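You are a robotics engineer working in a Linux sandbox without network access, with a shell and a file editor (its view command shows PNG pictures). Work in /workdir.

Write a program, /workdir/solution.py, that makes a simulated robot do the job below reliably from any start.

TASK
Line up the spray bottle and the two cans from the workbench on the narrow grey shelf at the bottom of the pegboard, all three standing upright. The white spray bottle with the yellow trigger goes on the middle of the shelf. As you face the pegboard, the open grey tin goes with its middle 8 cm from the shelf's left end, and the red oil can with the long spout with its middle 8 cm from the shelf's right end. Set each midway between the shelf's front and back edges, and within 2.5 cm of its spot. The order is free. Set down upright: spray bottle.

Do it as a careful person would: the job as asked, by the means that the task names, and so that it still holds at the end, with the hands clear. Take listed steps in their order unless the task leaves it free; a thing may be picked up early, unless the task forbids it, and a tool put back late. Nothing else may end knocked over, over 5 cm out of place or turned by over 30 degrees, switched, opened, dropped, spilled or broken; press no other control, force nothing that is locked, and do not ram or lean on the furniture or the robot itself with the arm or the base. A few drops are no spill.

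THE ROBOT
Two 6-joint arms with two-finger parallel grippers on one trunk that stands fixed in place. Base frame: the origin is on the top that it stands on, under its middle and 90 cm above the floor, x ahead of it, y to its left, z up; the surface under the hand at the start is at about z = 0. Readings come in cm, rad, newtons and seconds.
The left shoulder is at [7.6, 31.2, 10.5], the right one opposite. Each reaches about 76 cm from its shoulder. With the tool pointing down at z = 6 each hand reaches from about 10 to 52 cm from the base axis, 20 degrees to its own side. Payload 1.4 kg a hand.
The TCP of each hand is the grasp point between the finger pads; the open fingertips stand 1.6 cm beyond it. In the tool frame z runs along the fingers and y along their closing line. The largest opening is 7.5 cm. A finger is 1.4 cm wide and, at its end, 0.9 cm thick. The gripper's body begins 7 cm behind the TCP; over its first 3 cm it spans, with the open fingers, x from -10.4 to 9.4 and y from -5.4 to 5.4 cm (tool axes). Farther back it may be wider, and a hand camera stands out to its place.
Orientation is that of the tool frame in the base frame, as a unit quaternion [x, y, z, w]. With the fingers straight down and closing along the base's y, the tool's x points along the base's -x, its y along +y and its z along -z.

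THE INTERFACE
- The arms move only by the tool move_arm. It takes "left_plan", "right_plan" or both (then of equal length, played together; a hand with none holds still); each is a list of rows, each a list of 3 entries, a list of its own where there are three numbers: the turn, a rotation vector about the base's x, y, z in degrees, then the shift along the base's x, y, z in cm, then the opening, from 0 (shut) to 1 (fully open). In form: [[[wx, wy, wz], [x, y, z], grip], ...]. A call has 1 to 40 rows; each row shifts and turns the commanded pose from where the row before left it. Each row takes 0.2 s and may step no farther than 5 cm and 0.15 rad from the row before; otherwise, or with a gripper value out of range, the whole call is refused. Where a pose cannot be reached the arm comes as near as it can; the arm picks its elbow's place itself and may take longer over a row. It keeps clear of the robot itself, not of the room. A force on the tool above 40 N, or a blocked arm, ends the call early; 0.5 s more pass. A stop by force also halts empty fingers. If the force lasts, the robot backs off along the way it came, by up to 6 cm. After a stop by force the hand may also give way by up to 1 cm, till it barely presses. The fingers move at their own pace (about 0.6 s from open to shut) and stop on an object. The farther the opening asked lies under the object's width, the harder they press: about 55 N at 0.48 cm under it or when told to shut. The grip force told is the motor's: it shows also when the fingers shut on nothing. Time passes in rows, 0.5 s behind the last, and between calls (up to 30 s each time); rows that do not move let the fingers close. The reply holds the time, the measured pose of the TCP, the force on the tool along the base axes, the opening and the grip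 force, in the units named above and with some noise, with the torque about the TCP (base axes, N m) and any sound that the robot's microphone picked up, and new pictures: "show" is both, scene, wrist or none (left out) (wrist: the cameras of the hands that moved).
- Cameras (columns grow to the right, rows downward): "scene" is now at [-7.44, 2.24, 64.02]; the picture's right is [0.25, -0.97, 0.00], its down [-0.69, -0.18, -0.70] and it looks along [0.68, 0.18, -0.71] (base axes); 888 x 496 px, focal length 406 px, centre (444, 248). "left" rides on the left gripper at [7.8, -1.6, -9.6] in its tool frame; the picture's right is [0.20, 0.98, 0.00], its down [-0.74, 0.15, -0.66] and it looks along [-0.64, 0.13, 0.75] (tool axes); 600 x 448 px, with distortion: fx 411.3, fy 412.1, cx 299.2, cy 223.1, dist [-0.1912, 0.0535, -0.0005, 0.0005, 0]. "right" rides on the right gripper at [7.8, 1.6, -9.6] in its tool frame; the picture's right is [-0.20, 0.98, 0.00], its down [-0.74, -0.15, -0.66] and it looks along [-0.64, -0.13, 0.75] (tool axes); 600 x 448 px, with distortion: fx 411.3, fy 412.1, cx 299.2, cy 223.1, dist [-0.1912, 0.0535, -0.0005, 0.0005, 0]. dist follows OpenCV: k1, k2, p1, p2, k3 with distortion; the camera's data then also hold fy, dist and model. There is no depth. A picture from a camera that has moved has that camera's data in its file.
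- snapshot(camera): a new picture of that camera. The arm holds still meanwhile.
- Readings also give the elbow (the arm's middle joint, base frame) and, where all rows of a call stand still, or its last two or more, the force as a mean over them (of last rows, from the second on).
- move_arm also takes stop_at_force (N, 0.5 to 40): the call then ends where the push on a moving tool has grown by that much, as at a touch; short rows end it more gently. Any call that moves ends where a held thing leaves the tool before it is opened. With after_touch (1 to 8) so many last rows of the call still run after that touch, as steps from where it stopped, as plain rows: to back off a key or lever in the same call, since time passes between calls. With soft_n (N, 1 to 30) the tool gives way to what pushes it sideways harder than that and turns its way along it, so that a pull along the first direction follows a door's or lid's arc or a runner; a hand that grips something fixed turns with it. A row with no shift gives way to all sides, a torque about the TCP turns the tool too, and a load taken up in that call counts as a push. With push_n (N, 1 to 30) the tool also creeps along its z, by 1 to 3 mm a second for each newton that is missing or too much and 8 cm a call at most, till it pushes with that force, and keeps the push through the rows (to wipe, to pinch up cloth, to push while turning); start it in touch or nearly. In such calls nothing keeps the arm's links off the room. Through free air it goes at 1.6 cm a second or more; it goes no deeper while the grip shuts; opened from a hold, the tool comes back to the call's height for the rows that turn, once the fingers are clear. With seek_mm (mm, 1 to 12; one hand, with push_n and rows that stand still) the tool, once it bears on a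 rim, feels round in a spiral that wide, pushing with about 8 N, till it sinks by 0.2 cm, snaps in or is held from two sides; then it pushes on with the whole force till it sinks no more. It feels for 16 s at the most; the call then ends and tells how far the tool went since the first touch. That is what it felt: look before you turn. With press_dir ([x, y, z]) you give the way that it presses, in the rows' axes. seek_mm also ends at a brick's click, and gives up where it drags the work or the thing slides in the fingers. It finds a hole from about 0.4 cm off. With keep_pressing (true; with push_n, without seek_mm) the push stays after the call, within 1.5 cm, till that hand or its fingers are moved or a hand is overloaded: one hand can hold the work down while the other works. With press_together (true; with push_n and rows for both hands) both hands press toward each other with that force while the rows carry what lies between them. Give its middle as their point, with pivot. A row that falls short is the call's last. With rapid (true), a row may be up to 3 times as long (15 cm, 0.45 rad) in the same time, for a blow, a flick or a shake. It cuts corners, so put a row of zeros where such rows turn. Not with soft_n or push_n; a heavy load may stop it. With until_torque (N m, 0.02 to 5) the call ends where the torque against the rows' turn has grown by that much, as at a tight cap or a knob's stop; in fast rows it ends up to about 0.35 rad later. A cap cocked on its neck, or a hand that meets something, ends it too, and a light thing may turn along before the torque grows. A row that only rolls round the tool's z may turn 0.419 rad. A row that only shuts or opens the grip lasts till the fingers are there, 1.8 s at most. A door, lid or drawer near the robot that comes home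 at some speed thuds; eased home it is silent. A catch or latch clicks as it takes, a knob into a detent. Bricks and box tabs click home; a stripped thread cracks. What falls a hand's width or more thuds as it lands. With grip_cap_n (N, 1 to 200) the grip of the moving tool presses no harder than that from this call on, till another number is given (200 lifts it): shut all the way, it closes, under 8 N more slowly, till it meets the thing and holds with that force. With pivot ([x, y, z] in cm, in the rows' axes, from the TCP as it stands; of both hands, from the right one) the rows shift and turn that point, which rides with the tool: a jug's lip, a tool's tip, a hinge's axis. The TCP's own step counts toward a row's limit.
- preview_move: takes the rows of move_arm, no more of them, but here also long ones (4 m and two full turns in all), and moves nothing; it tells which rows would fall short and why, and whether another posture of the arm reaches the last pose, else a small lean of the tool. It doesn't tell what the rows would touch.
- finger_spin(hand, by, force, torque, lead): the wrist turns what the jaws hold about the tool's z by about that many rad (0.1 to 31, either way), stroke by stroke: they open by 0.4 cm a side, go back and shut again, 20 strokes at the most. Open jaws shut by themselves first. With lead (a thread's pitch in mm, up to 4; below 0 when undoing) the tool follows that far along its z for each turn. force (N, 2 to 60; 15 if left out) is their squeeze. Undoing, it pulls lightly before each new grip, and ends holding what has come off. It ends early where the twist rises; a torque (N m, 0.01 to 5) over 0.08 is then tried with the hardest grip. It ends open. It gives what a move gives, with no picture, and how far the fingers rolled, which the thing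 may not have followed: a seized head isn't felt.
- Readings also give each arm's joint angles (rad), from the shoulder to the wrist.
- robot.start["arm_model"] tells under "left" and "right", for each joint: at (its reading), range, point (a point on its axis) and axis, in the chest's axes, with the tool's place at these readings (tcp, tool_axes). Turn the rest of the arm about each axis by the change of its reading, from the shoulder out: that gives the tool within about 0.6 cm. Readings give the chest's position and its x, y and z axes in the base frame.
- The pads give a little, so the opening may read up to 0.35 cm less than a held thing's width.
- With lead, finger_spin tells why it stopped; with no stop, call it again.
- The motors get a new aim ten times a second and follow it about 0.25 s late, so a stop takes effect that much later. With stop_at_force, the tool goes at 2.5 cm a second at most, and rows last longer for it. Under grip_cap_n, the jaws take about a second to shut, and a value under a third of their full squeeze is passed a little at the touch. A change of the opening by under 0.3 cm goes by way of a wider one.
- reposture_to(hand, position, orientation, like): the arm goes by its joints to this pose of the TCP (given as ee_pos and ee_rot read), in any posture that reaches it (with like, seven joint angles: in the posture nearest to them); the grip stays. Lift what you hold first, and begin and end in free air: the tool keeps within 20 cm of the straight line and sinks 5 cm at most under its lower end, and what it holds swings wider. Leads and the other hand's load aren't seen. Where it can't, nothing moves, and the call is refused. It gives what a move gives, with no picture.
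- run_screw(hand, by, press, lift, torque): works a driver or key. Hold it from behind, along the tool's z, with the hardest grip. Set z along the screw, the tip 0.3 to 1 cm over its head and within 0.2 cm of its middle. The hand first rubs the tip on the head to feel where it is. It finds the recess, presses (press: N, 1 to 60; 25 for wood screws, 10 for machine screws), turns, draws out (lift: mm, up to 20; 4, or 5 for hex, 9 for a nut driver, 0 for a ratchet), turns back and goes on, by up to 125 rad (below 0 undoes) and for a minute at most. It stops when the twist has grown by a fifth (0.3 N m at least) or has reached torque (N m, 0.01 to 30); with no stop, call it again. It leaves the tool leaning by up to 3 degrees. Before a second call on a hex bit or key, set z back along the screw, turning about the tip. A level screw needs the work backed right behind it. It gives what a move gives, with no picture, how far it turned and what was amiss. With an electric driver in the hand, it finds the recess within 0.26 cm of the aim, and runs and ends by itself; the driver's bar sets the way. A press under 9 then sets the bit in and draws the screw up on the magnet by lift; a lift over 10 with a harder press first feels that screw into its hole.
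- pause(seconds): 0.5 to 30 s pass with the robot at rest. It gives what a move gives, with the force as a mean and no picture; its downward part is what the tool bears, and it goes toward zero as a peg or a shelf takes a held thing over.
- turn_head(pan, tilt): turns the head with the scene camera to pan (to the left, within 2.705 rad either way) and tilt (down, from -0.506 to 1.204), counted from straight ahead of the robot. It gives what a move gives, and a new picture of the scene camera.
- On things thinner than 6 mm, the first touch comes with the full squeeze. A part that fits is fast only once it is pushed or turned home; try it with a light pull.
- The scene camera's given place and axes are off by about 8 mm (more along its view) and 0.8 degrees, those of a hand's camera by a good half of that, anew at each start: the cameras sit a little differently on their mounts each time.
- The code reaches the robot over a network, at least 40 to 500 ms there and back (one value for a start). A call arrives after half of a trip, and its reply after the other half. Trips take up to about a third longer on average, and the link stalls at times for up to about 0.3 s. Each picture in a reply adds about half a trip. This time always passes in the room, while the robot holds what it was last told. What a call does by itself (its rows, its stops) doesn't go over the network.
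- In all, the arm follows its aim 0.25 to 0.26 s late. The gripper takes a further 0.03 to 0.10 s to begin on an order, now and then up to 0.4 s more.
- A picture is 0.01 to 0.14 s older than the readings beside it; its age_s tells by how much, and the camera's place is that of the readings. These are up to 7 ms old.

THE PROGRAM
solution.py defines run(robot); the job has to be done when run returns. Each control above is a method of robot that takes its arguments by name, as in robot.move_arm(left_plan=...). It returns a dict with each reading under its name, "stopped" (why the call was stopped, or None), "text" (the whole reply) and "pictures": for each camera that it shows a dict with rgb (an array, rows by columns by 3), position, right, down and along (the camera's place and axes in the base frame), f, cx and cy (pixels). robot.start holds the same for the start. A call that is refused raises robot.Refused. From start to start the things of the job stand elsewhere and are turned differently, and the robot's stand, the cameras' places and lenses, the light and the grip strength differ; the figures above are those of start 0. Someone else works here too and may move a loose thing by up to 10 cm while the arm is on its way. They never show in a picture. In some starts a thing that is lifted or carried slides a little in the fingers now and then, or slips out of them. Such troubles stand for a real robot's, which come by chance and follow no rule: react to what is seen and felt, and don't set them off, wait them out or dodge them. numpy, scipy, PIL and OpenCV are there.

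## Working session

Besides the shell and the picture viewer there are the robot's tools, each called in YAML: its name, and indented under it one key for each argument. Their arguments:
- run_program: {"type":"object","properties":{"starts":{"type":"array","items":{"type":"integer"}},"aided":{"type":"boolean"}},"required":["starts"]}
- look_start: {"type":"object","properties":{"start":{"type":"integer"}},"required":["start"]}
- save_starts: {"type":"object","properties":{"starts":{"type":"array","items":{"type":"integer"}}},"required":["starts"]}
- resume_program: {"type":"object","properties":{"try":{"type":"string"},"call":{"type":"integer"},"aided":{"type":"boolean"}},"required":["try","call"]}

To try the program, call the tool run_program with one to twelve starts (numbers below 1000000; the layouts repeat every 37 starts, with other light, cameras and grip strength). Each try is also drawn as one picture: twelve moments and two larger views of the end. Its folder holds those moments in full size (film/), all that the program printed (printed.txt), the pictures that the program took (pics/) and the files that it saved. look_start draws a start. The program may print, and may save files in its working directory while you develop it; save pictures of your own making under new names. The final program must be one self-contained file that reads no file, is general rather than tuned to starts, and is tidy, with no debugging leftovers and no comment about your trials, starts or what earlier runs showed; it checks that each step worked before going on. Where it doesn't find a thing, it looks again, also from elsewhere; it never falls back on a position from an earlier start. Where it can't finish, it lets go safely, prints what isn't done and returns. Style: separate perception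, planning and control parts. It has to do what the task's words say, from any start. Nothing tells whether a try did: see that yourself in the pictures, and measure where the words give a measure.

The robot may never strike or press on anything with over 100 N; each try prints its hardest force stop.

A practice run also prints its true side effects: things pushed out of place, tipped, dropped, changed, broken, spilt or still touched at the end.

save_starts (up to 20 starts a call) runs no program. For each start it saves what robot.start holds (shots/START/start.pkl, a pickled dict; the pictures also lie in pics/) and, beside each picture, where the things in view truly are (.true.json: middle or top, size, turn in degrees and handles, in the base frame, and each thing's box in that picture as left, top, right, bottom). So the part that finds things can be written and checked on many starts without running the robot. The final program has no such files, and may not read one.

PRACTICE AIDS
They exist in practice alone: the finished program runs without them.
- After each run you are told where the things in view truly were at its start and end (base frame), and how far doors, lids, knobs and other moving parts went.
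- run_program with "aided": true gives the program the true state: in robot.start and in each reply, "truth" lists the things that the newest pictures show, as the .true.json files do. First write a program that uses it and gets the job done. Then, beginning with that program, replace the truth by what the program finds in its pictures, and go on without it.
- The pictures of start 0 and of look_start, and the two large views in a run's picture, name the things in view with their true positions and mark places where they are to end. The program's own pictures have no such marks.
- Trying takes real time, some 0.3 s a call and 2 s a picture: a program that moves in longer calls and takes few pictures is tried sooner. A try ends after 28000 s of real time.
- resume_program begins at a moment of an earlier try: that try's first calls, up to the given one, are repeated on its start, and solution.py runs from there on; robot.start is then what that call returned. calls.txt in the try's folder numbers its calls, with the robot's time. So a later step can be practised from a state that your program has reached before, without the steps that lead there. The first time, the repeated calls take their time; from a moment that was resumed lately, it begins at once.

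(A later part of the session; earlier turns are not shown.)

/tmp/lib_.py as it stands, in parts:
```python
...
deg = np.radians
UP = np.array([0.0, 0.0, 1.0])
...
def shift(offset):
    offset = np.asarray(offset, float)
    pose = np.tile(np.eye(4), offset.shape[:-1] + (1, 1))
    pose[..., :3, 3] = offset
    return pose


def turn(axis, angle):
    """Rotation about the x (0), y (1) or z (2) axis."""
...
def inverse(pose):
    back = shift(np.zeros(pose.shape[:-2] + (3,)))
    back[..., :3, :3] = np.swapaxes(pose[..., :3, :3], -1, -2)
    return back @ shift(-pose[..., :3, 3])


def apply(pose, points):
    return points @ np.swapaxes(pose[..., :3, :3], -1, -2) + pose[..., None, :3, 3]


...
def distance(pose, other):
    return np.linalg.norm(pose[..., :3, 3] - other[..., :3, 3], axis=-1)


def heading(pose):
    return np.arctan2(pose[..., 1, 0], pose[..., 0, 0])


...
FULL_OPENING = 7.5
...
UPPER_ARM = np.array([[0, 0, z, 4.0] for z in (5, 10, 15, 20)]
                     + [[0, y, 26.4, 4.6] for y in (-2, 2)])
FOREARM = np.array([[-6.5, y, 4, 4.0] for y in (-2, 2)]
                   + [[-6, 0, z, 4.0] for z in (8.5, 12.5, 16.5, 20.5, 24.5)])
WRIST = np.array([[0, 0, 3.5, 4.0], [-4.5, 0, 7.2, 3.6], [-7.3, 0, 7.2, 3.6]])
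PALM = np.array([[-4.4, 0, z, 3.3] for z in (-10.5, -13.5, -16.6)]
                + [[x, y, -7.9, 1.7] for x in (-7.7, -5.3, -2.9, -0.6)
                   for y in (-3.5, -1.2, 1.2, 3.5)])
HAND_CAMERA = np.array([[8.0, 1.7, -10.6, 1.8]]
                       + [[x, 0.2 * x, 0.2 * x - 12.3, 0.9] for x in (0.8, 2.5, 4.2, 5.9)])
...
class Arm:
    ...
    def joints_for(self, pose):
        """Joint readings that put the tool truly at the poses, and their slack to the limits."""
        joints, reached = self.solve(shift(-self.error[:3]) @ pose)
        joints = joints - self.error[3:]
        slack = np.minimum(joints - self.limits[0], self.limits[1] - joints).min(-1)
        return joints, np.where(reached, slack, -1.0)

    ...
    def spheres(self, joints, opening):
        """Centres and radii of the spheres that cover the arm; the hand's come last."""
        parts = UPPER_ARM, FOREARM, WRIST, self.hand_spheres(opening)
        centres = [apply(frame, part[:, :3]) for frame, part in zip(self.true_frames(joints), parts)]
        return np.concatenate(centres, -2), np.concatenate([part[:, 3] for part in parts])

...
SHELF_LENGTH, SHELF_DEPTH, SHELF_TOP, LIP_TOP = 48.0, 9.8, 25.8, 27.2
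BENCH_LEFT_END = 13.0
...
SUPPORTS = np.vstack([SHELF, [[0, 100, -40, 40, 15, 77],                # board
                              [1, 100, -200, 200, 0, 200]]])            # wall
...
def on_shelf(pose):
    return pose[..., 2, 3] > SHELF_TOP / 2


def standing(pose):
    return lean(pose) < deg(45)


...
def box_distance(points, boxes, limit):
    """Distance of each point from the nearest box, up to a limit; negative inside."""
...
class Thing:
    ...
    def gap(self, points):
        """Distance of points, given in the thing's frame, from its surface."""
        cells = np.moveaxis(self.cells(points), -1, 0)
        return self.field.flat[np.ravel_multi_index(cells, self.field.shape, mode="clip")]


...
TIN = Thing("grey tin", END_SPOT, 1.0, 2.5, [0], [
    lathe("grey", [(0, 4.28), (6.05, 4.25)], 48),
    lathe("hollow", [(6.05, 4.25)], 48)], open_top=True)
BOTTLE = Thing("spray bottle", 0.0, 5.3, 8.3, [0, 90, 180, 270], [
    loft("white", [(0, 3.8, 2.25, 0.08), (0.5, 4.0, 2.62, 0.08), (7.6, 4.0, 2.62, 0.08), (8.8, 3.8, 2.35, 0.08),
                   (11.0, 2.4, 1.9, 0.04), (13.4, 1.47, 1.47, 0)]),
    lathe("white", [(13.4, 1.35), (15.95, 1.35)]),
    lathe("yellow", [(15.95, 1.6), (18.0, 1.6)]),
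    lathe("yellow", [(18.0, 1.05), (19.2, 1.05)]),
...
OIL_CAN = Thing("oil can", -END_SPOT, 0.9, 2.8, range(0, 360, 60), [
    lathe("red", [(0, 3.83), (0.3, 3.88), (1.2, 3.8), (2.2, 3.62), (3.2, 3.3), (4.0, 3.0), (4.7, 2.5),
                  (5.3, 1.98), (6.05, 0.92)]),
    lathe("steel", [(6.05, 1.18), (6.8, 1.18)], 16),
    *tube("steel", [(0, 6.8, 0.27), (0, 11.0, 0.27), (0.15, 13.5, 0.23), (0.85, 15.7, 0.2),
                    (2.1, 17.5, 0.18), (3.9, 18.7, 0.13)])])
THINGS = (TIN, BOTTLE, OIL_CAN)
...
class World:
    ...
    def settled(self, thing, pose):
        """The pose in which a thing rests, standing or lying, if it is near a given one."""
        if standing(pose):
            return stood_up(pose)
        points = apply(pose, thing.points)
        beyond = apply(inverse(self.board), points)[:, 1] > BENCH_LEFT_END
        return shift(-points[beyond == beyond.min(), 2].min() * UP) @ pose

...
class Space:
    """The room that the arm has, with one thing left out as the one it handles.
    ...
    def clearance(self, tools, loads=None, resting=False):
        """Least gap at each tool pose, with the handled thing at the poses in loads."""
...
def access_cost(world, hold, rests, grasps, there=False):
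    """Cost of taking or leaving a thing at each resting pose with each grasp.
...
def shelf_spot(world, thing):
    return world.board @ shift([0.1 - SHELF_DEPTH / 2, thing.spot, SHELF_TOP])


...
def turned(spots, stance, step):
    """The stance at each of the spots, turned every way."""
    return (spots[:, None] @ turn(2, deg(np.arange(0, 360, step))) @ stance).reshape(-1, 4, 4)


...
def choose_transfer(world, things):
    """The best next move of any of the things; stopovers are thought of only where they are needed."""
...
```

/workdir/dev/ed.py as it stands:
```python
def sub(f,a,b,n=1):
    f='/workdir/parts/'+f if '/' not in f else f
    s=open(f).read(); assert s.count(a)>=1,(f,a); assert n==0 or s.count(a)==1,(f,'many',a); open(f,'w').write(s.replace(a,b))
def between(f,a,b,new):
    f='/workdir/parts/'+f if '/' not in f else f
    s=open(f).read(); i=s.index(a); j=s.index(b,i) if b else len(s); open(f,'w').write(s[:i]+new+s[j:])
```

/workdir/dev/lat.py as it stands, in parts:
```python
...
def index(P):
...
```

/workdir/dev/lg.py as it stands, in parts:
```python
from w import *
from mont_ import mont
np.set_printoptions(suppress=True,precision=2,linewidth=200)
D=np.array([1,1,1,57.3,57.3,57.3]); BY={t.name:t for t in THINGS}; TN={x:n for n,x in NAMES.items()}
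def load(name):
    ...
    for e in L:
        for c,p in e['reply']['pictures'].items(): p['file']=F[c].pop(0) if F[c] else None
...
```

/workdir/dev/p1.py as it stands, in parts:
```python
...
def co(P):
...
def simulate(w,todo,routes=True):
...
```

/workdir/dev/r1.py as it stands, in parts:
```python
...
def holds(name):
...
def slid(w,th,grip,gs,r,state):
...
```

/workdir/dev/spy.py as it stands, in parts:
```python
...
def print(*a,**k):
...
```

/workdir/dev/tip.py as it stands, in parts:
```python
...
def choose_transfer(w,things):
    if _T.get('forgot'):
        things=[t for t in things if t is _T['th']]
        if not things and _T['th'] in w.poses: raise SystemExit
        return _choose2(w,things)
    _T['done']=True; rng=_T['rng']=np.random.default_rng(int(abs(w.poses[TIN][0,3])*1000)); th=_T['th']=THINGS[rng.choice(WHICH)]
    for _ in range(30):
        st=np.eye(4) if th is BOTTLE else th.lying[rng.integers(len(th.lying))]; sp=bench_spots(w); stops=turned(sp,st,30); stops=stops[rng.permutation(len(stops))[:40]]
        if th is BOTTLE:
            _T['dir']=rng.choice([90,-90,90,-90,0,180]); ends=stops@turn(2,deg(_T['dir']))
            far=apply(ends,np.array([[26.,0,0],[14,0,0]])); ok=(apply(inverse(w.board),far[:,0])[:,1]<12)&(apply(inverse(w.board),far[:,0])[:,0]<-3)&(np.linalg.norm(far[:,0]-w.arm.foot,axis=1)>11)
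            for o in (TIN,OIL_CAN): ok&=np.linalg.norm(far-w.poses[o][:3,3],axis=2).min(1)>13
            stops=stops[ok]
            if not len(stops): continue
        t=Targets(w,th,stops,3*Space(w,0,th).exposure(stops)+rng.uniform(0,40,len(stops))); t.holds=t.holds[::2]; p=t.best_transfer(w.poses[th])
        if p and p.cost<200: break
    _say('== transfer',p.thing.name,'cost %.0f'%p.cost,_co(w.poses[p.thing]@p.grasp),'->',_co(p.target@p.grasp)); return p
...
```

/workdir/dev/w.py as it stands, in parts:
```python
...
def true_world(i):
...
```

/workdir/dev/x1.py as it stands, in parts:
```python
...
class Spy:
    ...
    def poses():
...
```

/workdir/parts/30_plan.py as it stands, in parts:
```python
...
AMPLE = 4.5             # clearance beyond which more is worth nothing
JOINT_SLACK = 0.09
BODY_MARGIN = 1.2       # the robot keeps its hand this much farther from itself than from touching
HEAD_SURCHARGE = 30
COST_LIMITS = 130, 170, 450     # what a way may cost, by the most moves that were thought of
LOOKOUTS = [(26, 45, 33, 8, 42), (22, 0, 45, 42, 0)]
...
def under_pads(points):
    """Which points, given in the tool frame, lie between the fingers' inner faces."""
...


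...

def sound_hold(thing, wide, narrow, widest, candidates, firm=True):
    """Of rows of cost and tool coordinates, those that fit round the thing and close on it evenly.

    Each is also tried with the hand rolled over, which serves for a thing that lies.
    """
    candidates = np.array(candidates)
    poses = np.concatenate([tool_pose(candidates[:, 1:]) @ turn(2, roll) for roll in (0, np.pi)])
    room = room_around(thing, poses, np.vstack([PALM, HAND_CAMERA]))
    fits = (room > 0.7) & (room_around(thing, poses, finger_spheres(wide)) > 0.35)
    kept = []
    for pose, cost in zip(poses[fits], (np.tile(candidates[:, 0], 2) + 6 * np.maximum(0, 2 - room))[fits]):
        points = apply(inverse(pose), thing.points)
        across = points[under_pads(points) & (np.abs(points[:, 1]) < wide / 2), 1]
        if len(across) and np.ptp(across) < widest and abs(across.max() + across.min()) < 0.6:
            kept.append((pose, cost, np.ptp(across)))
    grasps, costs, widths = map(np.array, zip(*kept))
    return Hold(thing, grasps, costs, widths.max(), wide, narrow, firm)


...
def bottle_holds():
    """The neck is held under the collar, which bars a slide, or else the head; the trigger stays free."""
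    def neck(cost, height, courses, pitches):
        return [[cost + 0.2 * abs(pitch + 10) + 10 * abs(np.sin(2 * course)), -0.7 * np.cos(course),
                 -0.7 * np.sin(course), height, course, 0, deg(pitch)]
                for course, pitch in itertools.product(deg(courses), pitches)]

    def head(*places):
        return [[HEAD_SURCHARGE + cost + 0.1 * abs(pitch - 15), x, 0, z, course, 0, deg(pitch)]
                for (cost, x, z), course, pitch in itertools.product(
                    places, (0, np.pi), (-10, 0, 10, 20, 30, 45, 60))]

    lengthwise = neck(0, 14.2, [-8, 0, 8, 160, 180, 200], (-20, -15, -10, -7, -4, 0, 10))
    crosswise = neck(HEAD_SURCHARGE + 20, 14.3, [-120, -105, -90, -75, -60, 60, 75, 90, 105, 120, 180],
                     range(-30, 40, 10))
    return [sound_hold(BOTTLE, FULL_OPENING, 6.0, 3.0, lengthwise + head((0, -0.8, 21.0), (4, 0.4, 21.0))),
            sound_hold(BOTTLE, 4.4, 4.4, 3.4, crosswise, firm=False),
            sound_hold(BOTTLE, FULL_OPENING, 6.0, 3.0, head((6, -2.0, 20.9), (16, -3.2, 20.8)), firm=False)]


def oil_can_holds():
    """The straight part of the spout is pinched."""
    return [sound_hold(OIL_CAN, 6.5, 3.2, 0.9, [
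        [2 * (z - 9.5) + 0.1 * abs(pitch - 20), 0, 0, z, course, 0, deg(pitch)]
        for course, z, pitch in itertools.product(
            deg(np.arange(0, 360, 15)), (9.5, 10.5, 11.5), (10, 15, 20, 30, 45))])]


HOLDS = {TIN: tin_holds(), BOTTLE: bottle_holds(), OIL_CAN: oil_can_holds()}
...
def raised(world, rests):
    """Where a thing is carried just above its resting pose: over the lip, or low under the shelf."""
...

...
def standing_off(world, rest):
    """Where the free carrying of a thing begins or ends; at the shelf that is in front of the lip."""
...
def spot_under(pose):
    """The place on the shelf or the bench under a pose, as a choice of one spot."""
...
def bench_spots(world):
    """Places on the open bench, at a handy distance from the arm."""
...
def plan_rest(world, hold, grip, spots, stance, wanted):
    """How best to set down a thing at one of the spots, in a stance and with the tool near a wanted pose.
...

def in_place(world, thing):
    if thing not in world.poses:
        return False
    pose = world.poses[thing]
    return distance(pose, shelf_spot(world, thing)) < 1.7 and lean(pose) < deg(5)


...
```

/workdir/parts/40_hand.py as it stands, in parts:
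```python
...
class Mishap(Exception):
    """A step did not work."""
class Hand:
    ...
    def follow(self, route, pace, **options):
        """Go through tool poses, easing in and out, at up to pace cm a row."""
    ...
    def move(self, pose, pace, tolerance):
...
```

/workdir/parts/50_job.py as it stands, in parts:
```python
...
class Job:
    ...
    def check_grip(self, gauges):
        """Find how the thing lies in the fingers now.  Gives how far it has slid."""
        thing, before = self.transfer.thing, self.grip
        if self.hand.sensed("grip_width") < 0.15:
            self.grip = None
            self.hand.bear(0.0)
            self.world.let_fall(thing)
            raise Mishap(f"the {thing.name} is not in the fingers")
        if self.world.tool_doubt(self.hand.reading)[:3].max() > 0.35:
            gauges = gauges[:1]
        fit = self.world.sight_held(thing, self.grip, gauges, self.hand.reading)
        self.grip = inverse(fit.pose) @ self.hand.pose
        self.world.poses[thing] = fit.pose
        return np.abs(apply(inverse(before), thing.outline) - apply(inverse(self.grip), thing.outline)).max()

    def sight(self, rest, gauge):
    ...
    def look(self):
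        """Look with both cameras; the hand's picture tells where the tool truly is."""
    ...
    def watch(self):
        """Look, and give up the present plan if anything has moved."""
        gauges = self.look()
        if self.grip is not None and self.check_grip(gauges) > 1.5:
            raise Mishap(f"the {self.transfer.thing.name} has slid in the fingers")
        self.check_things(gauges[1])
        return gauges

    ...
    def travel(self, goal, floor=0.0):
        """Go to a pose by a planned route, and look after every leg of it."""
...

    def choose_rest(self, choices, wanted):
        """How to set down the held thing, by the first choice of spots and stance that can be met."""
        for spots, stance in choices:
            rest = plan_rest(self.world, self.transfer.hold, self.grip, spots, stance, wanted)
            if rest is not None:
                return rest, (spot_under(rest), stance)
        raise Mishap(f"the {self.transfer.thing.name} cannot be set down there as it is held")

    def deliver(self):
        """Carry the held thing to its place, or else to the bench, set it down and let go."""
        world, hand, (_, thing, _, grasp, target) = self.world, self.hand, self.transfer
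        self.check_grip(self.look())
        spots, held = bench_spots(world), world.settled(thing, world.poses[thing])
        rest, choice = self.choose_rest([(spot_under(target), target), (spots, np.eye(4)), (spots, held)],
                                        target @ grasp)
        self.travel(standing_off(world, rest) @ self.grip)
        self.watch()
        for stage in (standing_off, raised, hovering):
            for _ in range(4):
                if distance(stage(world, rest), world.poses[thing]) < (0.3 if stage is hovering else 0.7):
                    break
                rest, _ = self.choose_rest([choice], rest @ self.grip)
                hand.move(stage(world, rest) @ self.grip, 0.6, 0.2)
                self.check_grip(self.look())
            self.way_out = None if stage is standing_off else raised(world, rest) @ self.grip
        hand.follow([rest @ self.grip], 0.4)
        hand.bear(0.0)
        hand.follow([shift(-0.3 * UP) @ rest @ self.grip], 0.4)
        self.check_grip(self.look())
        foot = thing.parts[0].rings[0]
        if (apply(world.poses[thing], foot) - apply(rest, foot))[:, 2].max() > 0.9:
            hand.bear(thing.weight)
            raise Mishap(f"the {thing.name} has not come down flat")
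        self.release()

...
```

```bash
cd /workdir/dev; cat > /tmp/e.py <<'E'
from ed import *
sub('30_plan.py','''def sound_hold(thing''','''def secure(thing, grip):
    """Whether a thing would still lie between the pads if it slid down a little."""
    points = apply(inverse(shift(LEAST_BITE * UP) @ grip), thing.points)
    return (under_pads(points) & (np.abs(points[:, 1]) < 1.7)).any()


def sound_hold(thing''')
sub('30_plan.py','''JOINT_SLACK = 0.09
''','''LEAST_BITE = 1.2        # a thing that could slide less far before it falls is gripped anew
JOINT_SLACK = 0.09
''')
sub('30_plan.py','''def in_place(world''','''def plan_delivery(world, transfer, grip):
    """Where to set down a held thing: at its target if the grip allows that, else on the bench.

    Gives the resting pose and the stance that it comes near to, or None.
    """
    thing, target, pose = transfer.thing, transfer.target, world.poses[transfer.thing]
    wanted, spots = target @ transfer.grasp, bench_spots(world)
    if pose[2, 3] < 4:
        spots = np.concatenate([spots, spot_under(pose)])
    choices = [(spots, stance, pose @ grip if on_shelf(target) else wanted)
               for stance in (np.eye(4), world.settled(thing, pose))]
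    risky = on_shelf(target) and pose[2, 3] < SHELF_TOP and not secure(thing, grip)
    choices.insert(len(choices) if risky else 0, (spot_under(target), target, wanted))
    for spots, stance, wanted in choices:
        rest = plan_rest(world, transfer.hold, grip, spots, stance, wanted)
        if rest is not None:
            return rest, stance
    return None, None


def in_place(world''')
between('50_job.py','    def choose_rest(self','        hand.follow([rest @ self.grip], 0.4)','''    def deliver(self):
        """Carry the held thing to its place, or else to the bench, set it down and let go."""
        world, hand, (_, thing, hold, _, _) = self.world, self.hand, self.transfer
        no_rest = Mishap(f"the {thing.name} cannot be set down as it is held")
        self.check_grip(self.look())
        rest, stance = plan_delivery(world, self.transfer, self.grip)
        if rest is None:
            raise no_rest
        spot = spot_under(rest)
        self.travel(standing_off(world, rest) @ self.grip)
        self.watch()
        for stage in (standing_off, raised, hovering):
            for _ in range(4):
                if distance(stage(world, rest), world.poses[thing]) < (0.3 if stage is hovering else 0.7):
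                    break
                rest = plan_rest(world, hold, self.grip, spot, stance, rest @ self.grip)
                if rest is None:
                    raise no_rest
                hand.move(stage(world, rest) @ self.grip, 0.6, 0.2)
                self.check_grip(self.look())
            self.way_out = None if stage is standing_off else raised(world, rest) @ self.grip
''')
sub('50_job.py','Gives how far it has slid.','True if it has slid enough to matter.')
sub('50_job.py','''        return np.abs(apply(inverse(before), thing.outline) - apply(inverse(self.grip), thing.outline)).max()
''','''        slide = np.abs(apply(inverse(before), thing.outline) - apply(inverse(self.grip), thing.outline)).max()
        return slide > 1.5 or secure(thing, before) != secure(thing, self.grip)
''')
sub('50_job.py','self.check_grip(gauges) > 1.5:','self.check_grip(gauges):')
E
PYTHONPATH=.:$PYTHONPATH python /tmp/e.py; cat > p9.py <<'E'
from lg import *
for th in THINGS:
    for h in HOLDS[th]: print(th.name,len(h.grasps),sum(secure(th,g) for g in h.grasps),sum(secure(th,shift([0,0,.6])@g) for g in h.grasps))
for d in sorted(glob.glob('/workdir/runs/01[3-6]_start*')+glob.glob('/workdir/runs/02[12]_start*')):
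    L=pickle.load(open(d+'/log.pkl','rb')); was=True; out=[]
    for e in L[1:]:
        if e.get('grip') is None: was=True; continue
        s=secure(BY[e['thing']],e['grip'])
        if s!=was: out.append('%d %s %s z%.0f w%.2f'%(e['n'],e['thing'][:3],s,e['poses'][e['thing']][2,3],e['reply']['left_grip_width']))
        was=s
    if out: print(d.split('/')[-1],out)
E
OMP_NUM_THREADS=1 python p9.py
```

```text
grey tin 960 960 960
spray bottle 101 101 101
spray bottle 52 52 52
spray bottle 44 44 44
oil can 575 575 575
013_start14 ['140 gre False z0 w0.29']
015_start15 ['83 gre False z6 w0.37']
015_start20 ['27 gre False z-1 w0.01']
016_start15 ['68 gre False z9 w0.25', '215 spr False z29 w2.39']
021_start22 ['128 spr False z0 w2.37']
022_start32 ['76 gre False z0 w0.20']
```

```bash
cd /workdir/dev; cat > p14.py <<'E'
from p1 import *
import lib_
rng=np.random.default_rng(int(sys.argv[1])); N=int(sys.argv[2]); th=BOTTLE; ALL=list(HOLDS[th])
for k in range(N):
    i=rng.integers(37); w,s=true_world(i)
    for t in THINGS: w.poses[t]=shelf_spot(w,t)
    lying=k%2
    while True:
        j=rng.integers(len(th.lying)); yaw=rng.uniform(-180,180); xy=[rng.uniform(-38,-4.5),rng.uniform(-30,9),0]
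        P=w.board@shift(xy)@turn(2,deg(yaw))@(th.lying[j] if lying else np.eye(4)); pts=apply(P,th.outline)
        if np.linalg.norm((pts-w.arm.foot)[:,:2],axis=1).min()>7 and apply(inverse(w.board),pts)[:,0].max()<0: break
    row=[]
    for hs in (ALL,ALL[:2]):
        HOLDS[th]=hs; w.poses[th]=P; p=choose_transfer(w,[th])
        row.append('--' if p is None else 'h%d %.0f %s'%([h is p.hold for h in ALL].index(True),p.cost,'shelf' if on_shelf(p.target) else 'stg' if standing(p.target) else 'lie'))
    if row[0]!=row[1] or row[0]=='--': print(i,'lying%d'%j if lying else 'stand',np.round(xy[:2]),round(yaw),'r%.0f'%distance(P,shift(w.arm.foot)),row,flush=True)
E
(OMP_NUM_THREADS=1 timeout 550 python p14.py 1 50 > /tmp/o1 &  OMP_NUM_THREADS=1 timeout 550 python p14.py 2 50 > /tmp/o2; wait); cat /tmp/o1 /tmp/o2
```

```text
17 stand [-33.   7.] 162 r14 ['h2 85 stg', '--']
4 stand [-22.   8.] -79 r30 ['--', '--']
5 lying1 [-17.   6.] 100 r39 ['--', '--']
32 stand [-36.   2.] 119 r16 ['--', '--']
7 lying1 [-12.  -3.] -87 r42 ['--', '--']
29 lying0 [-12. -20.] -76 r40 ['--', '--']
2 stand [-37.  -3.] -144 r16 ['--', '--']
36 stand [-32.  -6.] -118 r15 ['--', '--']
14 stand [-23. -18.] -104 r24 ['--', '--']
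5 lying1 [-8.  8.] -77 r43 ['--', '--']
22 stand [-19.   0.] -105 r28 ['--', '--']
22 lying3 [-11. -14.] 17 r32 ['--', '--']
30 stand [ -6. -28.] 38 r49 ['--', '--']
36 lying1 [-14. -22.] 21 r33 ['--', '--']
33 stand [-34.   8.] 115 r13 ['--', '--']
5 lying3 [ -5. -20.] 86 r60 ['--', '--']
26 stand [-28.  -5.] -28 r20 ['--', '--']
33 stand [-37.  -3.] 88 r15 ['--', '--']
```

```bash
cd /workdir/dev; cat > p9.py <<'E'
from p1 import *
h=HOLDS[BOTTLE][1]; c=co(h.grasps); print(sorted({(round(a),round(b)) for a,b in c[:,[3,5]]}))
for i,xy,yaw in [(4,(-22,8),-79),(14,(-23,-18),-104),(22,(-19,0),-105),(26,(-28,-5),-28)]:
    w,s=true_world(i)
    for t in THINGS: w.poses[t]=shelf_spot(w,t)
    P=w.poses[BOTTLE]=w.board@shift([*xy,0])@turn(2,deg(yaw)); print('#',i,P[:2,3],np.degrees(np.arctan2(P[1,3]-30,P[0,3]-6)))
    for k,h in enumerate(HOLDS[BOTTLE]):
        sp=Space(w,h.wide,BOTTLE); T=P@h.grasps; g=sp.clearance(T); g2=sp.clearance(raised(w,P)@h.grasps)
        c=access_cost(w,h,P[None],h.grasps,True)[0]
        for j in np.argsort(-np.minimum(g,g2))[:2]: print(k,co(h.grasps[j]),'%.2f %.2f'%(g[j],g2[j]),c[j],np.degrees(w.arm.joints_for(T[j])[0]).round())
E
OMP_NUM_THREADS=1 python p9.py
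```

```text
[(-105, -20), (-105, -10), (-105, 160), (-105, 170), (-90, -180), (-90, -30), (-90, -20), (-90, -10), (-90, 0), (-90, 160), (-90, 170), (-75, 150), (-75, 160), (-75, 170), (-60, 150), (-60, 160), (-60, 170), (-2, -1), (-2, 0), (0, -180), (0, 150), (0, 160), (0, 170), (60, 150), (60, 160), (60, 170), (75, -180), (75, 150), (75, 160), (75, 170), (90, -180), (90, -30), (90, -20), (90, -10), (90, 0), (90, 150), (90, 160), (90, 170), (105, -30), (105, -20), (105, -10), (105, 160), (105, 170), (120, -30), (120, -20), (180, -20), (180, -10), (180, 0), (180, 10), (180, 20), (180, 30)]
# 4 [35.7 35. ] 9.556147090610764
0 [ -0.7   0.1  14.2  -8.    0.  -20. ] -10.00 -10.00 inf [  38.   56.   89.  158.   50. -154.]
0 [ -0.7   0.1  14.2  -8.    0.  -15. ] -10.00 -10.00 inf [  38.   54.   87.  154.   52. -160.]
1 [-0.  -0.7 14.3 90.   0.  -0. ] 0.98 3.78 inf [  8. -50. 174. -34.  -3.   0.]
1 [   0.3    0.6   14.3 -120.     0.   -30. ] -10.00 -10.00 inf [ -1.  84.  37. 181. -16. 171.]
2 [ -2.    0.   20.9  -0.    0.  -10. ] -10.00 -10.00 inf [  42.   41.   87.  161.   57. -164.]
2 [-2.   0.  20.9 -0.   0.  -0. ] -10.00 -10.00 inf [  42.   37.   81.  152.   59. -180.]
# 14 [29.7 24. ] -14.206766117760365
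0 [ -0.7   0.1  14.2  -8.    0.  -20. ] -10.00 -10.00 inf [  19.   49.  103.  147.   45. -159.]
0 [ -0.7   0.1  14.2  -8.    0.  -15. ] -10.00 -10.00 inf [  19.   46.  102.  144.   47. -164.]
1 [-0.  -0.7 14.3 90.   0.  -0. ] 0.37 2.70 inf [-15. -88. 175.   3.  -1.   0.]
1 [   0.3    0.6   14.3 -120.     0.   -30. ] -10.00 -10.00 inf [-26.  67.  73. 161. -15. 171.]
2 [ -2.    0.   20.9  -0.    0.  -10. ] -10.00 -10.00 inf [  24.   32.  101.  153.   51. -167.]
2 [-2.   0.  20.9 -0.   0.  -0. ] -10.00 -10.00 inf [  23.   28.   96.  146.   53. -180.]
# 22 [33.7 27. ] -6.181226455585601
0 [  0.7  -0.2  14.2 -20.    0.  170. ] 4.92 2.36 inf [-45.  21. 125.  79. -76.  44.]
0 [ -0.7   0.1  14.2  -8.    0.  -20. ] -10.00 -10.00 inf [  21.   57.   86.  155.   42. -161.]
1 [-0.  -0.7 14.3 90.   0.  -0. ] 0.33 3.26 inf [  8. -61. 175. -24.  23.  -0.]
1 [   0.3    0.6   14.3 -120.     0.   -30. ] -10.00 -10.00 inf [-21.  72.  61. 168. -21. 167.]
2 [ -2.    0.   20.9  -0.    0.  -10. ] -10.00 -10.00 inf [  25.   43.   83.  159.   49. -168.]
2 [-2.   0.  20.9 -0.   0.  -0. ] -10.00 -10.00 inf [  25.   39.   78.  153.   50. -180.]
# 26 [24.7 37. ] 20.522460358533653
0 [  -0.7   -0.1   14.2 -172.     0.   170. ] 2.34 2.36 inf [ 82.   1. 152.  75.  75. -40.]
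0 [ 0.4  0.  21.  -0.   0.  45. ] 5.01 2.34 inf [ 44. -27. 110.  79.  42.  65.]
1 [ -0.   -0.7  14.3 -90.    0.  160. ] 2.21 2.36 420.0856618613385 [-40. -12. 150.  73. -67.  58.]
1 [ -0.   -0.7  14.3 -90.    0.  170. ] 2.47 2.19 inf [-40.   2. 152.  77. -74.  39.]
2 [ -2.    0.   20.9  -0.    0.  -10. ] -10.00 -10.00 inf [  84.    6.  142.  148.   66. -156.]
2 [-2.   0.  20.9 -0.   0.  -0. ] -10.00 -10.00 inf [  82.   -2.  133.  139.   70. -180.]
```

```bash
cd /workdir/dev; cat > /tmp/e.py <<'E'
from ed import *
between('30_plan.py','    def head(*places):','def oil_can_holds','''    lengthwise = neck(0, 14.2, [-8, 0, 8, 160, 180, 200], (-20, -15, -10, -7, -4, 0, 10))
    crosswise = neck(50, 14.3, [-120, -105, -90, -75, -60, 60, 75, 90, 105, 120, 180], range(-30, 40, 10))
    head = [[cost + 0.1 * abs(pitch - 15), x, 0, 21.0, course, 0, deg(pitch)]
            for (cost, x), course, pitch in itertools.product(
                ((30, -0.8), (34, 0.4)), (0, np.pi), (-10, 0, 10, 20, 30, 45, 60))]
    return [sound_hold(BOTTLE, FULL_OPENING, 6.0, 3.0, lengthwise + head),
            sound_hold(BOTTLE, 4.4, 4.4, 3.4, crosswise, firm=False)]


''')
sub('30_plan.py','HEAD_SURCHARGE = 30\n','')
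sub('/workdir/dev/tip.py','t.holds=t.holds[::2]','t.holds=t.holds[:1]')
E
PYTHONPATH=.:$PYTHONPATH python /tmp/e.py; cat > p15.py <<'E'
"""moved-thing feasibility: each thing shifted by up to 10 cm"""
from p1 import *
rng=np.random.default_rng(int(sys.argv[1])); bad=0
for k in range(int(sys.argv[2])):
    i=rng.integers(37); w,s=true_world(i); th=THINGS[rng.integers(3)]
    while True:
        a=rng.uniform(0,7); P=shift(rng.uniform(3,10)*np.array([np.cos(a),np.sin(a),0]))@w.poses[th]; pts=apply(P,th.outline); b=apply(inverse(w.board),pts)
        if b[:,0].max()<0 and (inverse(w.board)@P)[1,3]<BENCH_LEFT_END-3 and np.linalg.norm((pts-w.arm.foot)[:,:2],axis=1).min()>7 and all(distance(P,w.poses[o])>9 for o in THINGS if o is not th): break
    w.poses[th]=P; out=simulate(w,list(THINGS),False)
    if any('STUCK' in l for l in out): print(i,th.name,(inverse(w.board)@P)[:2,3],P[:2,3],'r%.0f'%distance(P,shift(w.arm.foot)),out[-1],flush=True)
E
(OMP_NUM_THREADS=1 timeout 560 python p15.py 1 200 > /tmp/o1 &  OMP_NUM_THREADS=1 timeout 560 python p15.py 2 200 > /tmp/o2; wait); cat /tmp/o1 /tmp/o2
```

```text
34 grey tin [-4.4  2.5] [53.3 39.5] r48    STUCK ['grey tin'] 4s
6 spray bottle [-35.8 -17.1] [16.9 14.9] r19    STUCK ['spray bottle'] 2s
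22 oil can [-13.2 -40.4] [ 39.5 -13.4] r55    STUCK ['oil can'] 2s
12 grey tin [-4.3  3.6] [53.4 40.6] r49    STUCK ['grey tin'] 4s
6 spray bottle [-39.3 -15.4] [13.4 16.6] r15    STUCK ['spray bottle'] 2s
28 spray bottle [-36.   -0.8] [16.7 21.2] r14    STUCK ['spray bottle', 'oil can'] 2s
22 spray bottle [-4.1 -5.3] [48.6 21.7] r43    STUCK ['spray bottle'] 2s
34 grey tin [-4.4  3.4] [53.3 40.4] r48    STUCK ['grey tin'] 4s
```

```bash
cd /workdir/dev; cat > p16.py <<'E'
"""feasibility of the layouts under arm errors and perception noise"""
from p1 import *
import collections
rng=np.random.default_rng(int(sys.argv[1])); E=[]
for d in sorted(glob.glob('/workdir/runs/01[56]_start*')+glob.glob('/workdir/runs/02[12]_start*')):
    L=pickle.load(open(d+'/log.pkl','rb')); e=[e for e in L if e['tag'].startswith('advance/pick')][0]
    t=[x['truth']['pegboard shelf'] for x in L if 'pegboard shelf' in x['truth']][0]['top']
    E.append((e['error'],e['board'][:3,3]-[t[0]+5,t[1],0],heading(e['board'])))
for k in range(int(sys.argv[2])):
  for i in range(37):
    w,s=true_world(i); err,off,hd=E[rng.integers(len(E))]; w.arm.error=err
    M=shift(off)@w.board@turn(2,hd)@inverse(w.board); w.board=M@w.board
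    for t in THINGS: w.poses[t]=shift([*rng.normal(0,.25,2),0])@M@w.poses[t]
    out=simulate(w,list(THINGS),False); worst=max(float(l.split(' h')[1].split()[1]) if 'STUCK' not in l else 999 for l in out)
    if worst>100: print(i,[l[:16] for l in out],flush=True)
E
(OMP_NUM_THREADS=1 timeout 560 python p16.py 1 6 > /tmp/o1 &  OMP_NUM_THREADS=1 timeout 560 python p16.py 2 6 > /tmp/o2; wait); cat /tmp/o1 /tmp/o2 | sort -n
cat > p9.py <<'E'
from p1 import *
for i,th,xy in [(34,TIN,(-4.4,2.5)),(34,TIN,(-4.5,9.5)),(22,OIL_CAN,(-13.2,-40.4)),(22,BOTTLE,(-4.1,-5.3)),(6,BOTTLE,(-35.8,-17.1))]:
    w,s=true_world(i)
    for t in THINGS: w.poses[t]=shelf_spot(w,t)
    P=w.poses[th]=w.board@shift([*xy,0]); print('#',i,th.name,P[:2,3])
    for k,h in enumerate(HOLDS[th]):
        sp=Space(w,h.wide,th); T=P@h.grasps; g=sp.clearance(T); g2=sp.clearance(raised(w,P)@h.grasps)
        c=access_cost(w,h,P[None],h.grasps,True)[0]
        for j in np.argsort(-np.minimum(g,g2))[:3]: print(k,co(h.grasps[j]),'%.2f %.2f'%(g[j],g2[j]),c[j],np.degrees(w.arm.joints_for(T[j])[0]).round())
E
OMP_NUM_THREADS=1 python p9.py
```

```text
5 [' spr   h0  8 0s ', ' gre   h0 15 0s ', "   STUCK ['oil c"]
5 [' spr   h0  8 0s ', ' gre   h0 17 0s ', "   STUCK ['oil c"]
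5 [' spr   h0  9 0s ', ' gre   h0 17 0s ', "   STUCK ['oil c"]
19 [' gre   h0 15 0s ', ' spr   h0 26 0s ', "   STUCK ['oil c"]
34 [' oil   h0 24 0s ', ' spr   h0 61 0s ', "   STUCK ['grey "]
34 [' oil   h0 26 0s ', ' spr STG h0 55 1', ' spr   h0  8 0s ', "   STUCK ['grey "]
34 [' oil   h0 26 0s ', ' spr STG h0 56 1', ' spr   h0  9 0s ', ' gre STG h0 102 ', ' gre   h0 34 0s ']
# 34 grey tin [53.3 39.5]
0 [ -3.1  -2.7   5.3 -60.    0.   27. ] 1.21 1.14 33.50960694657617 [25. 34. 89. 48. 63. 80.]
0 [ -3.2  -2.5   5.3 -60.    0.   30. ] 0.92 0.91 47.19273093826193 [25. 34. 88. 50. 60. 80.]
0 [ -2.9  -2.9   4.8 -60.    0.   30. ] 0.87 0.82 49.710110504449474 [24. 34. 89. 47. 59. 78.]
# 34 grey tin [53.2 46.5]
0 [-0.3  4.1  5.3 15.   0.  27. ] 1.21 0.98 21.667930545280054 [ 27.  21. 118. -22.  10.   5.]
0 [-1.3  3.8  5.3 30.   0.  27. ] 0.90 0.66 inf [ 22.  19. 122. -24.  -7.  -4.]
0 [ -2.3  -3.4   5.3 -45.    0.   27. ] 1.42 0.53 inf [32. 31. 94. 30. 60. 63.]
# 22 oil can [ 39.5 -13.4]
0 [  0.    0.    9.5 -90.    0.   20. ] 0.79 0.53 inf [-41.  30.  99. -10.  45.  21.]
0 [  0.    0.   11.5 -90.    0.   20. ] 0.46 0.46 inf [-41.  28.  96.  -6.  45.  21.]
0 [  0.    0.   10.5 -90.    0.   20. ] 0.51 0.46 inf [-41.  29.  98.  -8.  45.  21.]
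# 22 spray bottle [48.6 21.7]
0 [ -0.7   0.   14.2  -0.    0.  -10. ] 1.62 1.37 inf [-19.  11. 155. -86. -18.   3.]
0 [ -0.7  -0.1  14.2   8.    0.  -10. ] 1.17 0.89 inf [-23.  13. 152. -87. -31.   6.]
0 [ -0.7   0.1  14.2  -8.    0.  -10. ] 1.70 0.89 inf [-13.   9. 156. -85.  -5.   1.]
1 [ -0.2   0.7  14.3 105.    0.  170. ] -1.73 -1.85 inf [  13.   32.  102.   36.   80. -100.]
1 [ -0.2   0.7  14.3 105.    0.  160. ] -2.23 -3.13 inf [ 13.  30.  97.  48.  70. -95.]
1 [   0.3    0.6   14.3 -120.     0.   -30. ] -10.00 -10.00 inf [   7.   96.   14.  204.   43. -147.]
# 6 spray bottle [16.9 14.9]
0 [ -0.7   0.1  14.2  -8.    0.  -20. ] -10.00 -10.00 inf [-118.   34.  154.  129.  -62.  137.]
0 [ -0.7   0.1  14.2  -8.    0.  -15. ] -10.00 -10.00 inf [-118.   27.  152.  128.  -65.  145.]
0 [ -0.7   0.1  14.2  -8.    0.  -10. ] -10.00 -10.00 inf [-118.   19.  151.  127.  -68.  155.]
1 [ -0.    0.7  14.3  90.    0.  170. ] 0.52 0.51 inf [ 14.  -1. 156.  79.  73. -35.]
1 [  0.2   0.7  14.3  75.    0.  150. ] 2.59 0.36 inf [  6. -11. 142.  81.  54. -53.]
1 [ -0.    0.7  14.3  90.    0.  160. ] 0.17 0.35 inf [ 14. -17. 154.  77.  66. -54.]
```

```bash
cd /workdir/dev; cat > p17.py <<'E'
from p1 import *
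rng=np.random.default_rng(1); E=[]
for d in sorted(glob.glob('/workdir/runs/01[56]_start*')+glob.glob('/workdir/runs/02[12]_start*')):
    L=pickle.load(open(d+'/log.pkl','rb')); e=[e for e in L if e['tag'].startswith('advance/pick')][0]
    t=[x['truth']['pegboard shelf'] for x in L if 'pegboard shelf' in x['truth']][0]['top']
    E.append((e['error'],e['board'][:3,3]-[t[0]+5,t[1],0],heading(e['board'])))
pickle.dump(E,open('errs.pkl','wb'))
def noisy(i,k):
    w,s=true_world(i); err,off,hd=E[k]; w.arm.error=err
    M=shift(off)@w.board@turn(2,hd)@inverse(w.board); w.board=M@w.board
    for t in THINGS: w.poses[t]=shift([*rng.normal(0,.25,2),0])@M@w.poses[t]
    return w
if __name__=='__main__':
  print((np.array([e[0] for e in E])*np.r_[1,1,1,[57.3]*6]).std(0))
  for i,th in [(5,OIL_CAN),(19,OIL_CAN),(34,TIN)]:
    n=0
    for k in range(len(E)):
        w=noisy(i,k)
        for t in THINGS:
            if t is not th: w.poses[t]=shelf_spot(w,t)
        if choose_transfer(w,[th]): continue
        n+=1
        if n>3: continue
        P=w.poses[th]; h=HOLDS[th][0]; print('#',i,k,P[:2,3],w.arm.error*np.r_[1,1,1,[57.3]*6])
        sp=Space(w,h.wide,th); T=P@h.grasps; g=sp.clearance(T); g2=sp.clearance(raised(w,P)@h.grasps); c=access_cost(w,h,P[None],h.grasps,True)[0]
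        goals=turned(shelf_spot(w,th)[None],np.eye(4),15); cg=access_cost(w,h,goals,h.grasps); j=np.unravel_index(np.argmin(cg),cg.shape); print('  goal',cg.min(),co(goals[j[0]]@h.grasps[j[1]]))
        for j in np.argsort(-np.minimum(g,g2))[:2]: print('  ',co(h.grasps[j]),'%.2f %.2f'%(g[j],g2[j]),c[j],np.degrees(w.arm.joints_for(T[j])[0]).round())
    print('stuck',n,'of',len(E))
E
OMP_NUM_THREADS=1 python p17.py
```

```text
[1.2 1.  0.1 0.8 0.6 0.5 1.2 1.  2.4]
# 5 16 [51.3  1.4] [-1.2  0.6 -0.   0.1 -0.3 -0.2 -0.6  1.   0.8]
  goal inf [52.7  6.2 35.3  0.5  0.  10. ]
   [ 0.   0.   9.5 15.   0.  15. ] 3.92 3.30 15.515435048449618 [-48.  48.  66.  35. -73. -57.]
   [ 0.   0.   9.5 -0.   0.  15. ] 4.04 3.14 9.447231815671888 [-46.  36.  92.  -6. -61. -28.]
# 5 18 [50.5  1.2] [-2.2  1.4 -0.1  1.2 -1.  -0.9 -2.2  1.  -2.5]
  goal inf [51.8  6.  35.3  0.1  0.  10. ]
   [ 0.   0.   9.5 15.   0.  15. ] 3.81 3.27 15.09677638964584 [-49.  50.  62.  39. -73. -54.]
   [ 0.   0.   9.5 -0.   0.  15. ] 4.03 3.13 9.249315769758871 [-48.  38.  91.  -3. -61. -25.]
# 5 21 [49.3 -0.3] [-3.  -0.7 -0.3  0.7 -1.2 -0.5 -1.  -0.8  2.3]
  goal inf [50.7  4.6 35.3 -0.1  0.  10. ]
   [ 0.   0.   9.5 15.   0.  15. ] 3.84 3.28 15.954939823738872 [-49.  48.  66.  35. -71. -58.]
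   [ 0.   0.   9.5 -0.   0.  15. ] 4.03 3.13 9.205125087906897 [-47.  36.  93.  -5. -59. -30.]
stuck 6 of 38
# 19 16 [46.1  2.9] [-1.2  0.6 -0.   0.1 -0.3 -0.2 -0.6  1.   0.8]
  goal inf [52.7  6.2 35.3  0.5  0.  10. ]
   [  0.    0.   10.5  45.    0.  150. ] 5.48 5.26 96.65383338232112 [-53.  45.  75.  54. -61.  98.]
   [  0.    0.   11.5  45.    0.  160. ] 5.25 5.50 112.6674157872354 [-54.  46.  79.  47. -71. 100.]
# 19 18 [45.   2.7] [-2.2  1.4 -0.1  1.2 -1.  -0.9 -2.2  1.  -2.5]
  goal inf [51.8  6.  35.3  0.1  0.  10. ]
   [  0.    0.   10.5  45.    0.  150. ] 5.50 5.40 97.38831118820657 [-55.  47.  73.  57. -61. 100.]
   [  0.    0.   11.5  45.    0.  150. ] 5.38 5.28 97.38830688990028 [-55.  47.  72.  59. -61. 100.]
# 19 21 [44.4  1. ] [-3.  -0.7 -0.3  0.7 -1.2 -0.5 -1.  -0.8  2.3]
  goal inf [50.7  4.6 35.3 -0.1  0.  10. ]
   [  0.    0.   11.5  45.    0.  160. ] 5.25 5.50 113.17523334859301 [-55.  47.  78.  48. -69.  99.]
   [  0.    0.   10.5  45.    0.  150. ] 5.23 4.99 96.68722088072086 [-54.  46.  74.  55. -59.  97.]
stuck 6 of 38
# 34 1 [52.7 44.3] [-0.8 -1.6 -0.1 -1.5 -0.5  0.4  1.7 -0.1  3.7]
  goal 5.2525475367282235 [51.7 54.7 31.1 14.9  0.  27. ]
   [ 3.4 -2.3  5.3 45.   0.  27. ] 1.69 0.79 inf [33. 33. 92. 32. 61. 62.]
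   [ 3.6 -2.1  4.8 45.   0.  30. ] 1.60 0.70 inf [31. 33. 91. 33. 58. 62.]
# 34 15 [53.2 47.1] [-1.   1.3  0.1  0.1 -0.1 -0.2 -0.4  0.4  1.7]
  goal 13.289570222732948 [51.4 57.7 31.1 30.3  0.  27. ]
   [ -4.1  -0.3   5.3 105.    0.   27. ] 1.03 0.80 inf [ 25.  23. 117. -21.  10.   4.]
   [ -3.8  -1.3   5.3 120.    0.   27. ] 0.85 0.61 inf [ 21.  21. 120. -23.  -7.  -5.]
# 34 21 [51.3 45. ] [-3.  -0.7 -0.3  0.7 -1.2 -0.5 -1.  -0.8  2.3]
  goal 13.29177590243585 [49.5 55.5 31.1 29.9  0.  27. ]
   [ -4.1  -0.3   5.3 105.    0.   27. ] 0.92 0.68 inf [ 25.  24. 116. -20.  12.   3.]
   [ 3.4 -2.3  5.3 45.   0.  27. ] 1.55 0.65 inf [30. 35. 91. 34. 61. 62.]
stuck 4 of 38
```

```bash
cd /workdir/dev; cat > p9.py <<'E'
from p17 import *
def why(sp,T,load=None):
    a=sp.arm; q,slack=a.joints_for(T); c,r=a.spheres(q,sp.opening); b=apply(sp.to_board,c); out={}
    for n,bx in (('sup',SUPPORTS),('obs',sp.obstacles)):
        g=box_distance(b,bx,20)-r; out[n]=(g.min(),g.argmin())
    for t,f in sp.things: g=t.gap(apply(f,c))-r; out[t.name[:3]]=(g.min(),g.argmin())
    g=c[:,2]-r; out['bench']=(1.5*g.min(),g.argmin())
    return 'slack %.2f '%slack+' '.join('%s %.1f#%d'%(k,*v) for k,v in out.items() if v[0]<2.5)+' '+str(np.degrees(q).round())
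if __name__=='__main__':
  print(len(UPPER_ARM),len(FOREARM),len(WRIST),len(PALM),len(HAND_CAMERA))
  th=OIL_CAN; h=HOLDS[th][0]
  for k in (0,16,18):
   for withb in (1,0):
    w=noisy(5,k)
    if withb: w.poses[BOTTLE]=shelf_spot(w,BOTTLE)
    sp=Space(w,h.narrow,th); goals=turned(shelf_spot(w,th)[None],np.eye(4),15); T=(goals[:,None]@h.grasps).reshape(-1,4,4); cg=access_cost(w,h,goals,h.grasps).ravel()
    g=np.minimum(sp.clearance(T),sp.clearance(shift([0,0,3.6])@T)); print('#',k,withb,cg.min(),co(T[cg.argmin()]))
    seen=set()
    for j in np.argsort(-g):
        key=tuple(co(T[j]).round())
        if key in seen: continue
        seen.add(key); print('  ',co(T[j]),'%.2f'%g[j],why(sp,T[j]),'|',why(sp,shift([0,0,3.6])@T[j]))
        if len(seen)>1: break
  w=noisy(34,15); th=TIN; h=HOLDS[th][0]; sp=Space(w,h.wide,th); T=w.poses[th]@h.grasps; g=np.minimum(sp.clearance(T),sp.clearance(shift([0,0,.9])@T))
  for j in np.argsort(-g)[:4]: print('  ',co(T[j]),'%.2f'%g[j],why(sp,T[j]),'|',why(sp,shift([0,0,.9])@T[j]))
E
cp p9.py why.py; OMP_NUM_THREADS=1 python p9.py
```

```text
6 7 3 19 5
# 0 1 21.51368100031161 [52.6  5.8 36.3 14.9  0.  10. ]
   [52.6  5.8 36.3 14.9  0.  10. ] 1.13 slack 0.55 obs 1.2#72 [-41.  22.  55.  27. -57. -11.] | slack 0.53 obs 1.1#68 [-41.  30.  32.  42. -57. -11.]
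   [52.6  5.8 35.3 14.9  0.  10. ] 1.13 slack 0.55 obs 1.3#73 [-41.  21.  59.  24. -57. -11.] | slack 0.55 obs 1.1#68 [-41.  27.  41.  37. -57. -11.]
# 0 0 21.51368100031161 [52.6  5.8 36.3 14.9  0.  10. ]
   [52.6  5.8 36.3 14.9  0.  10. ] 1.13 slack 0.55 obs 1.2#72 [-41.  22.  55.  27. -57. -11.] | slack 0.53 obs 1.1#68 [-41.  30.  32.  42. -57. -11.]
   [52.6  5.8 35.3 14.9  0.  10. ] 1.13 slack 0.55 obs 1.3#73 [-41.  21.  59.  24. -57. -11.] | slack 0.55 obs 1.1#68 [-41.  27.  41.  37. -57. -11.]
# 16 1 inf [52.7  6.2 35.3  0.5  0.  10. ]
   [52.7  6.2 36.3  0.5  0.  10. ] 0.10 slack 0.87 obs 0.1#73 [-37.  18.  64.  22. -38.  -8.] | slack 0.79 obs 0.2#72 [-37.  24.  47.  33. -38.  -8.]
   [52.7  6.2 35.3  0.5  0.  15. ] 0.10 slack 0.90 obs 0.1#73 [-37.  21.  57.  32. -37. -12.] | slack 0.57 obs 0.1#72 [-37.  30.  34.  46. -37. -12.]
# 16 0 inf [52.7  6.2 35.3  0.5  0.  10. ]
   [52.7  6.2 36.3  0.5  0.  10. ] 0.10 slack 0.87 obs 0.1#73 [-37.  18.  64.  22. -38.  -8.] | slack 0.79 obs 0.2#72 [-37.  24.  47.  33. -38.  -8.]
   [52.7  6.2 35.3  0.5  0.  15. ] 0.10 slack 0.90 obs 0.1#73 [-37.  21.  57.  32. -37. -12.] | slack 0.57 obs 0.1#72 [-37.  30.  34.  46. -37. -12.]
# 18 1 inf [51.8  6.  35.3  0.1  0.  10. ]
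   [51.8  6.  36.3  0.1  0.  10. ] 0.10 slack 0.86 obs 0.1#73 [-39.  20.  62.  24. -39.  -5.] | slack 0.74 obs 0.2#72 [-39.  26.  44.  36. -39.  -5.]
   [51.8  6.  35.3  0.1  0.  10. ] 0.10 slack 0.86 obs 0.1#73 [-39.  19.  66.  21. -39.  -5.] | slack 0.84 obs 0.1#72 [-39.  24.  50.  32. -39.  -5.]
# 18 0 inf [51.8  6.  35.3  0.1  0.  10. ]
   [51.8  6.  36.3  0.1  0.  10. ] 0.10 slack 0.86 obs 0.1#73 [-39.  20.  62.  24. -39.  -5.] | slack 0.74 obs 0.2#72 [-39.  26.  44.  36. -39.  -5.]
   [51.8  6.  35.3  0.1  0.  10. ] 0.10 slack 0.86 obs 0.1#73 [-39.  19.  66.  21. -39.  -5.] | slack 0.84 obs 0.1#72 [-39.  24.  50.  32. -39.  -5.]
   [52.8 51.1  5.3 13.3  0.  27. ] 1.04 slack 1.01 sup 1.3#15 bench 1.9#35 [ 25.  23. 117. -22.  10.   4.] | slack 1.02 sup 1.0#15 [ 25.  21. 117. -20.  10.   4.]
   [51.7 50.9  5.3 28.3  0.  27. ] 0.85 slack 0.95 sup 1.1#15 spr 1.2#11 bench 1.9#35 [ 21.  20. 121. -23.  -7.  -5.] | slack 0.96 sup 0.9#15 spr 1.6#11 [ 21.  19. 120. -21.  -7.  -5.]
   [ 50.5  43.7   5.3 -46.7   0.   27. ] 0.61 slack 0.49 sup 1.5#15 bench 1.9#35 [31. 33. 93. 32. 60. 62.] | slack 0.49 sup 0.6#15 [31. 32. 91. 34. 60. 62.]
   [ 50.7  43.5   4.8 -46.7   0.   30. ] 0.54 slack 0.54 sup 1.4#15 spr 2.1#2 bench 2.1#35 [29. 33. 91. 33. 57. 62.] | slack 0.54 sup 0.5#15 [29. 33. 90. 35. 57. 62.]
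```

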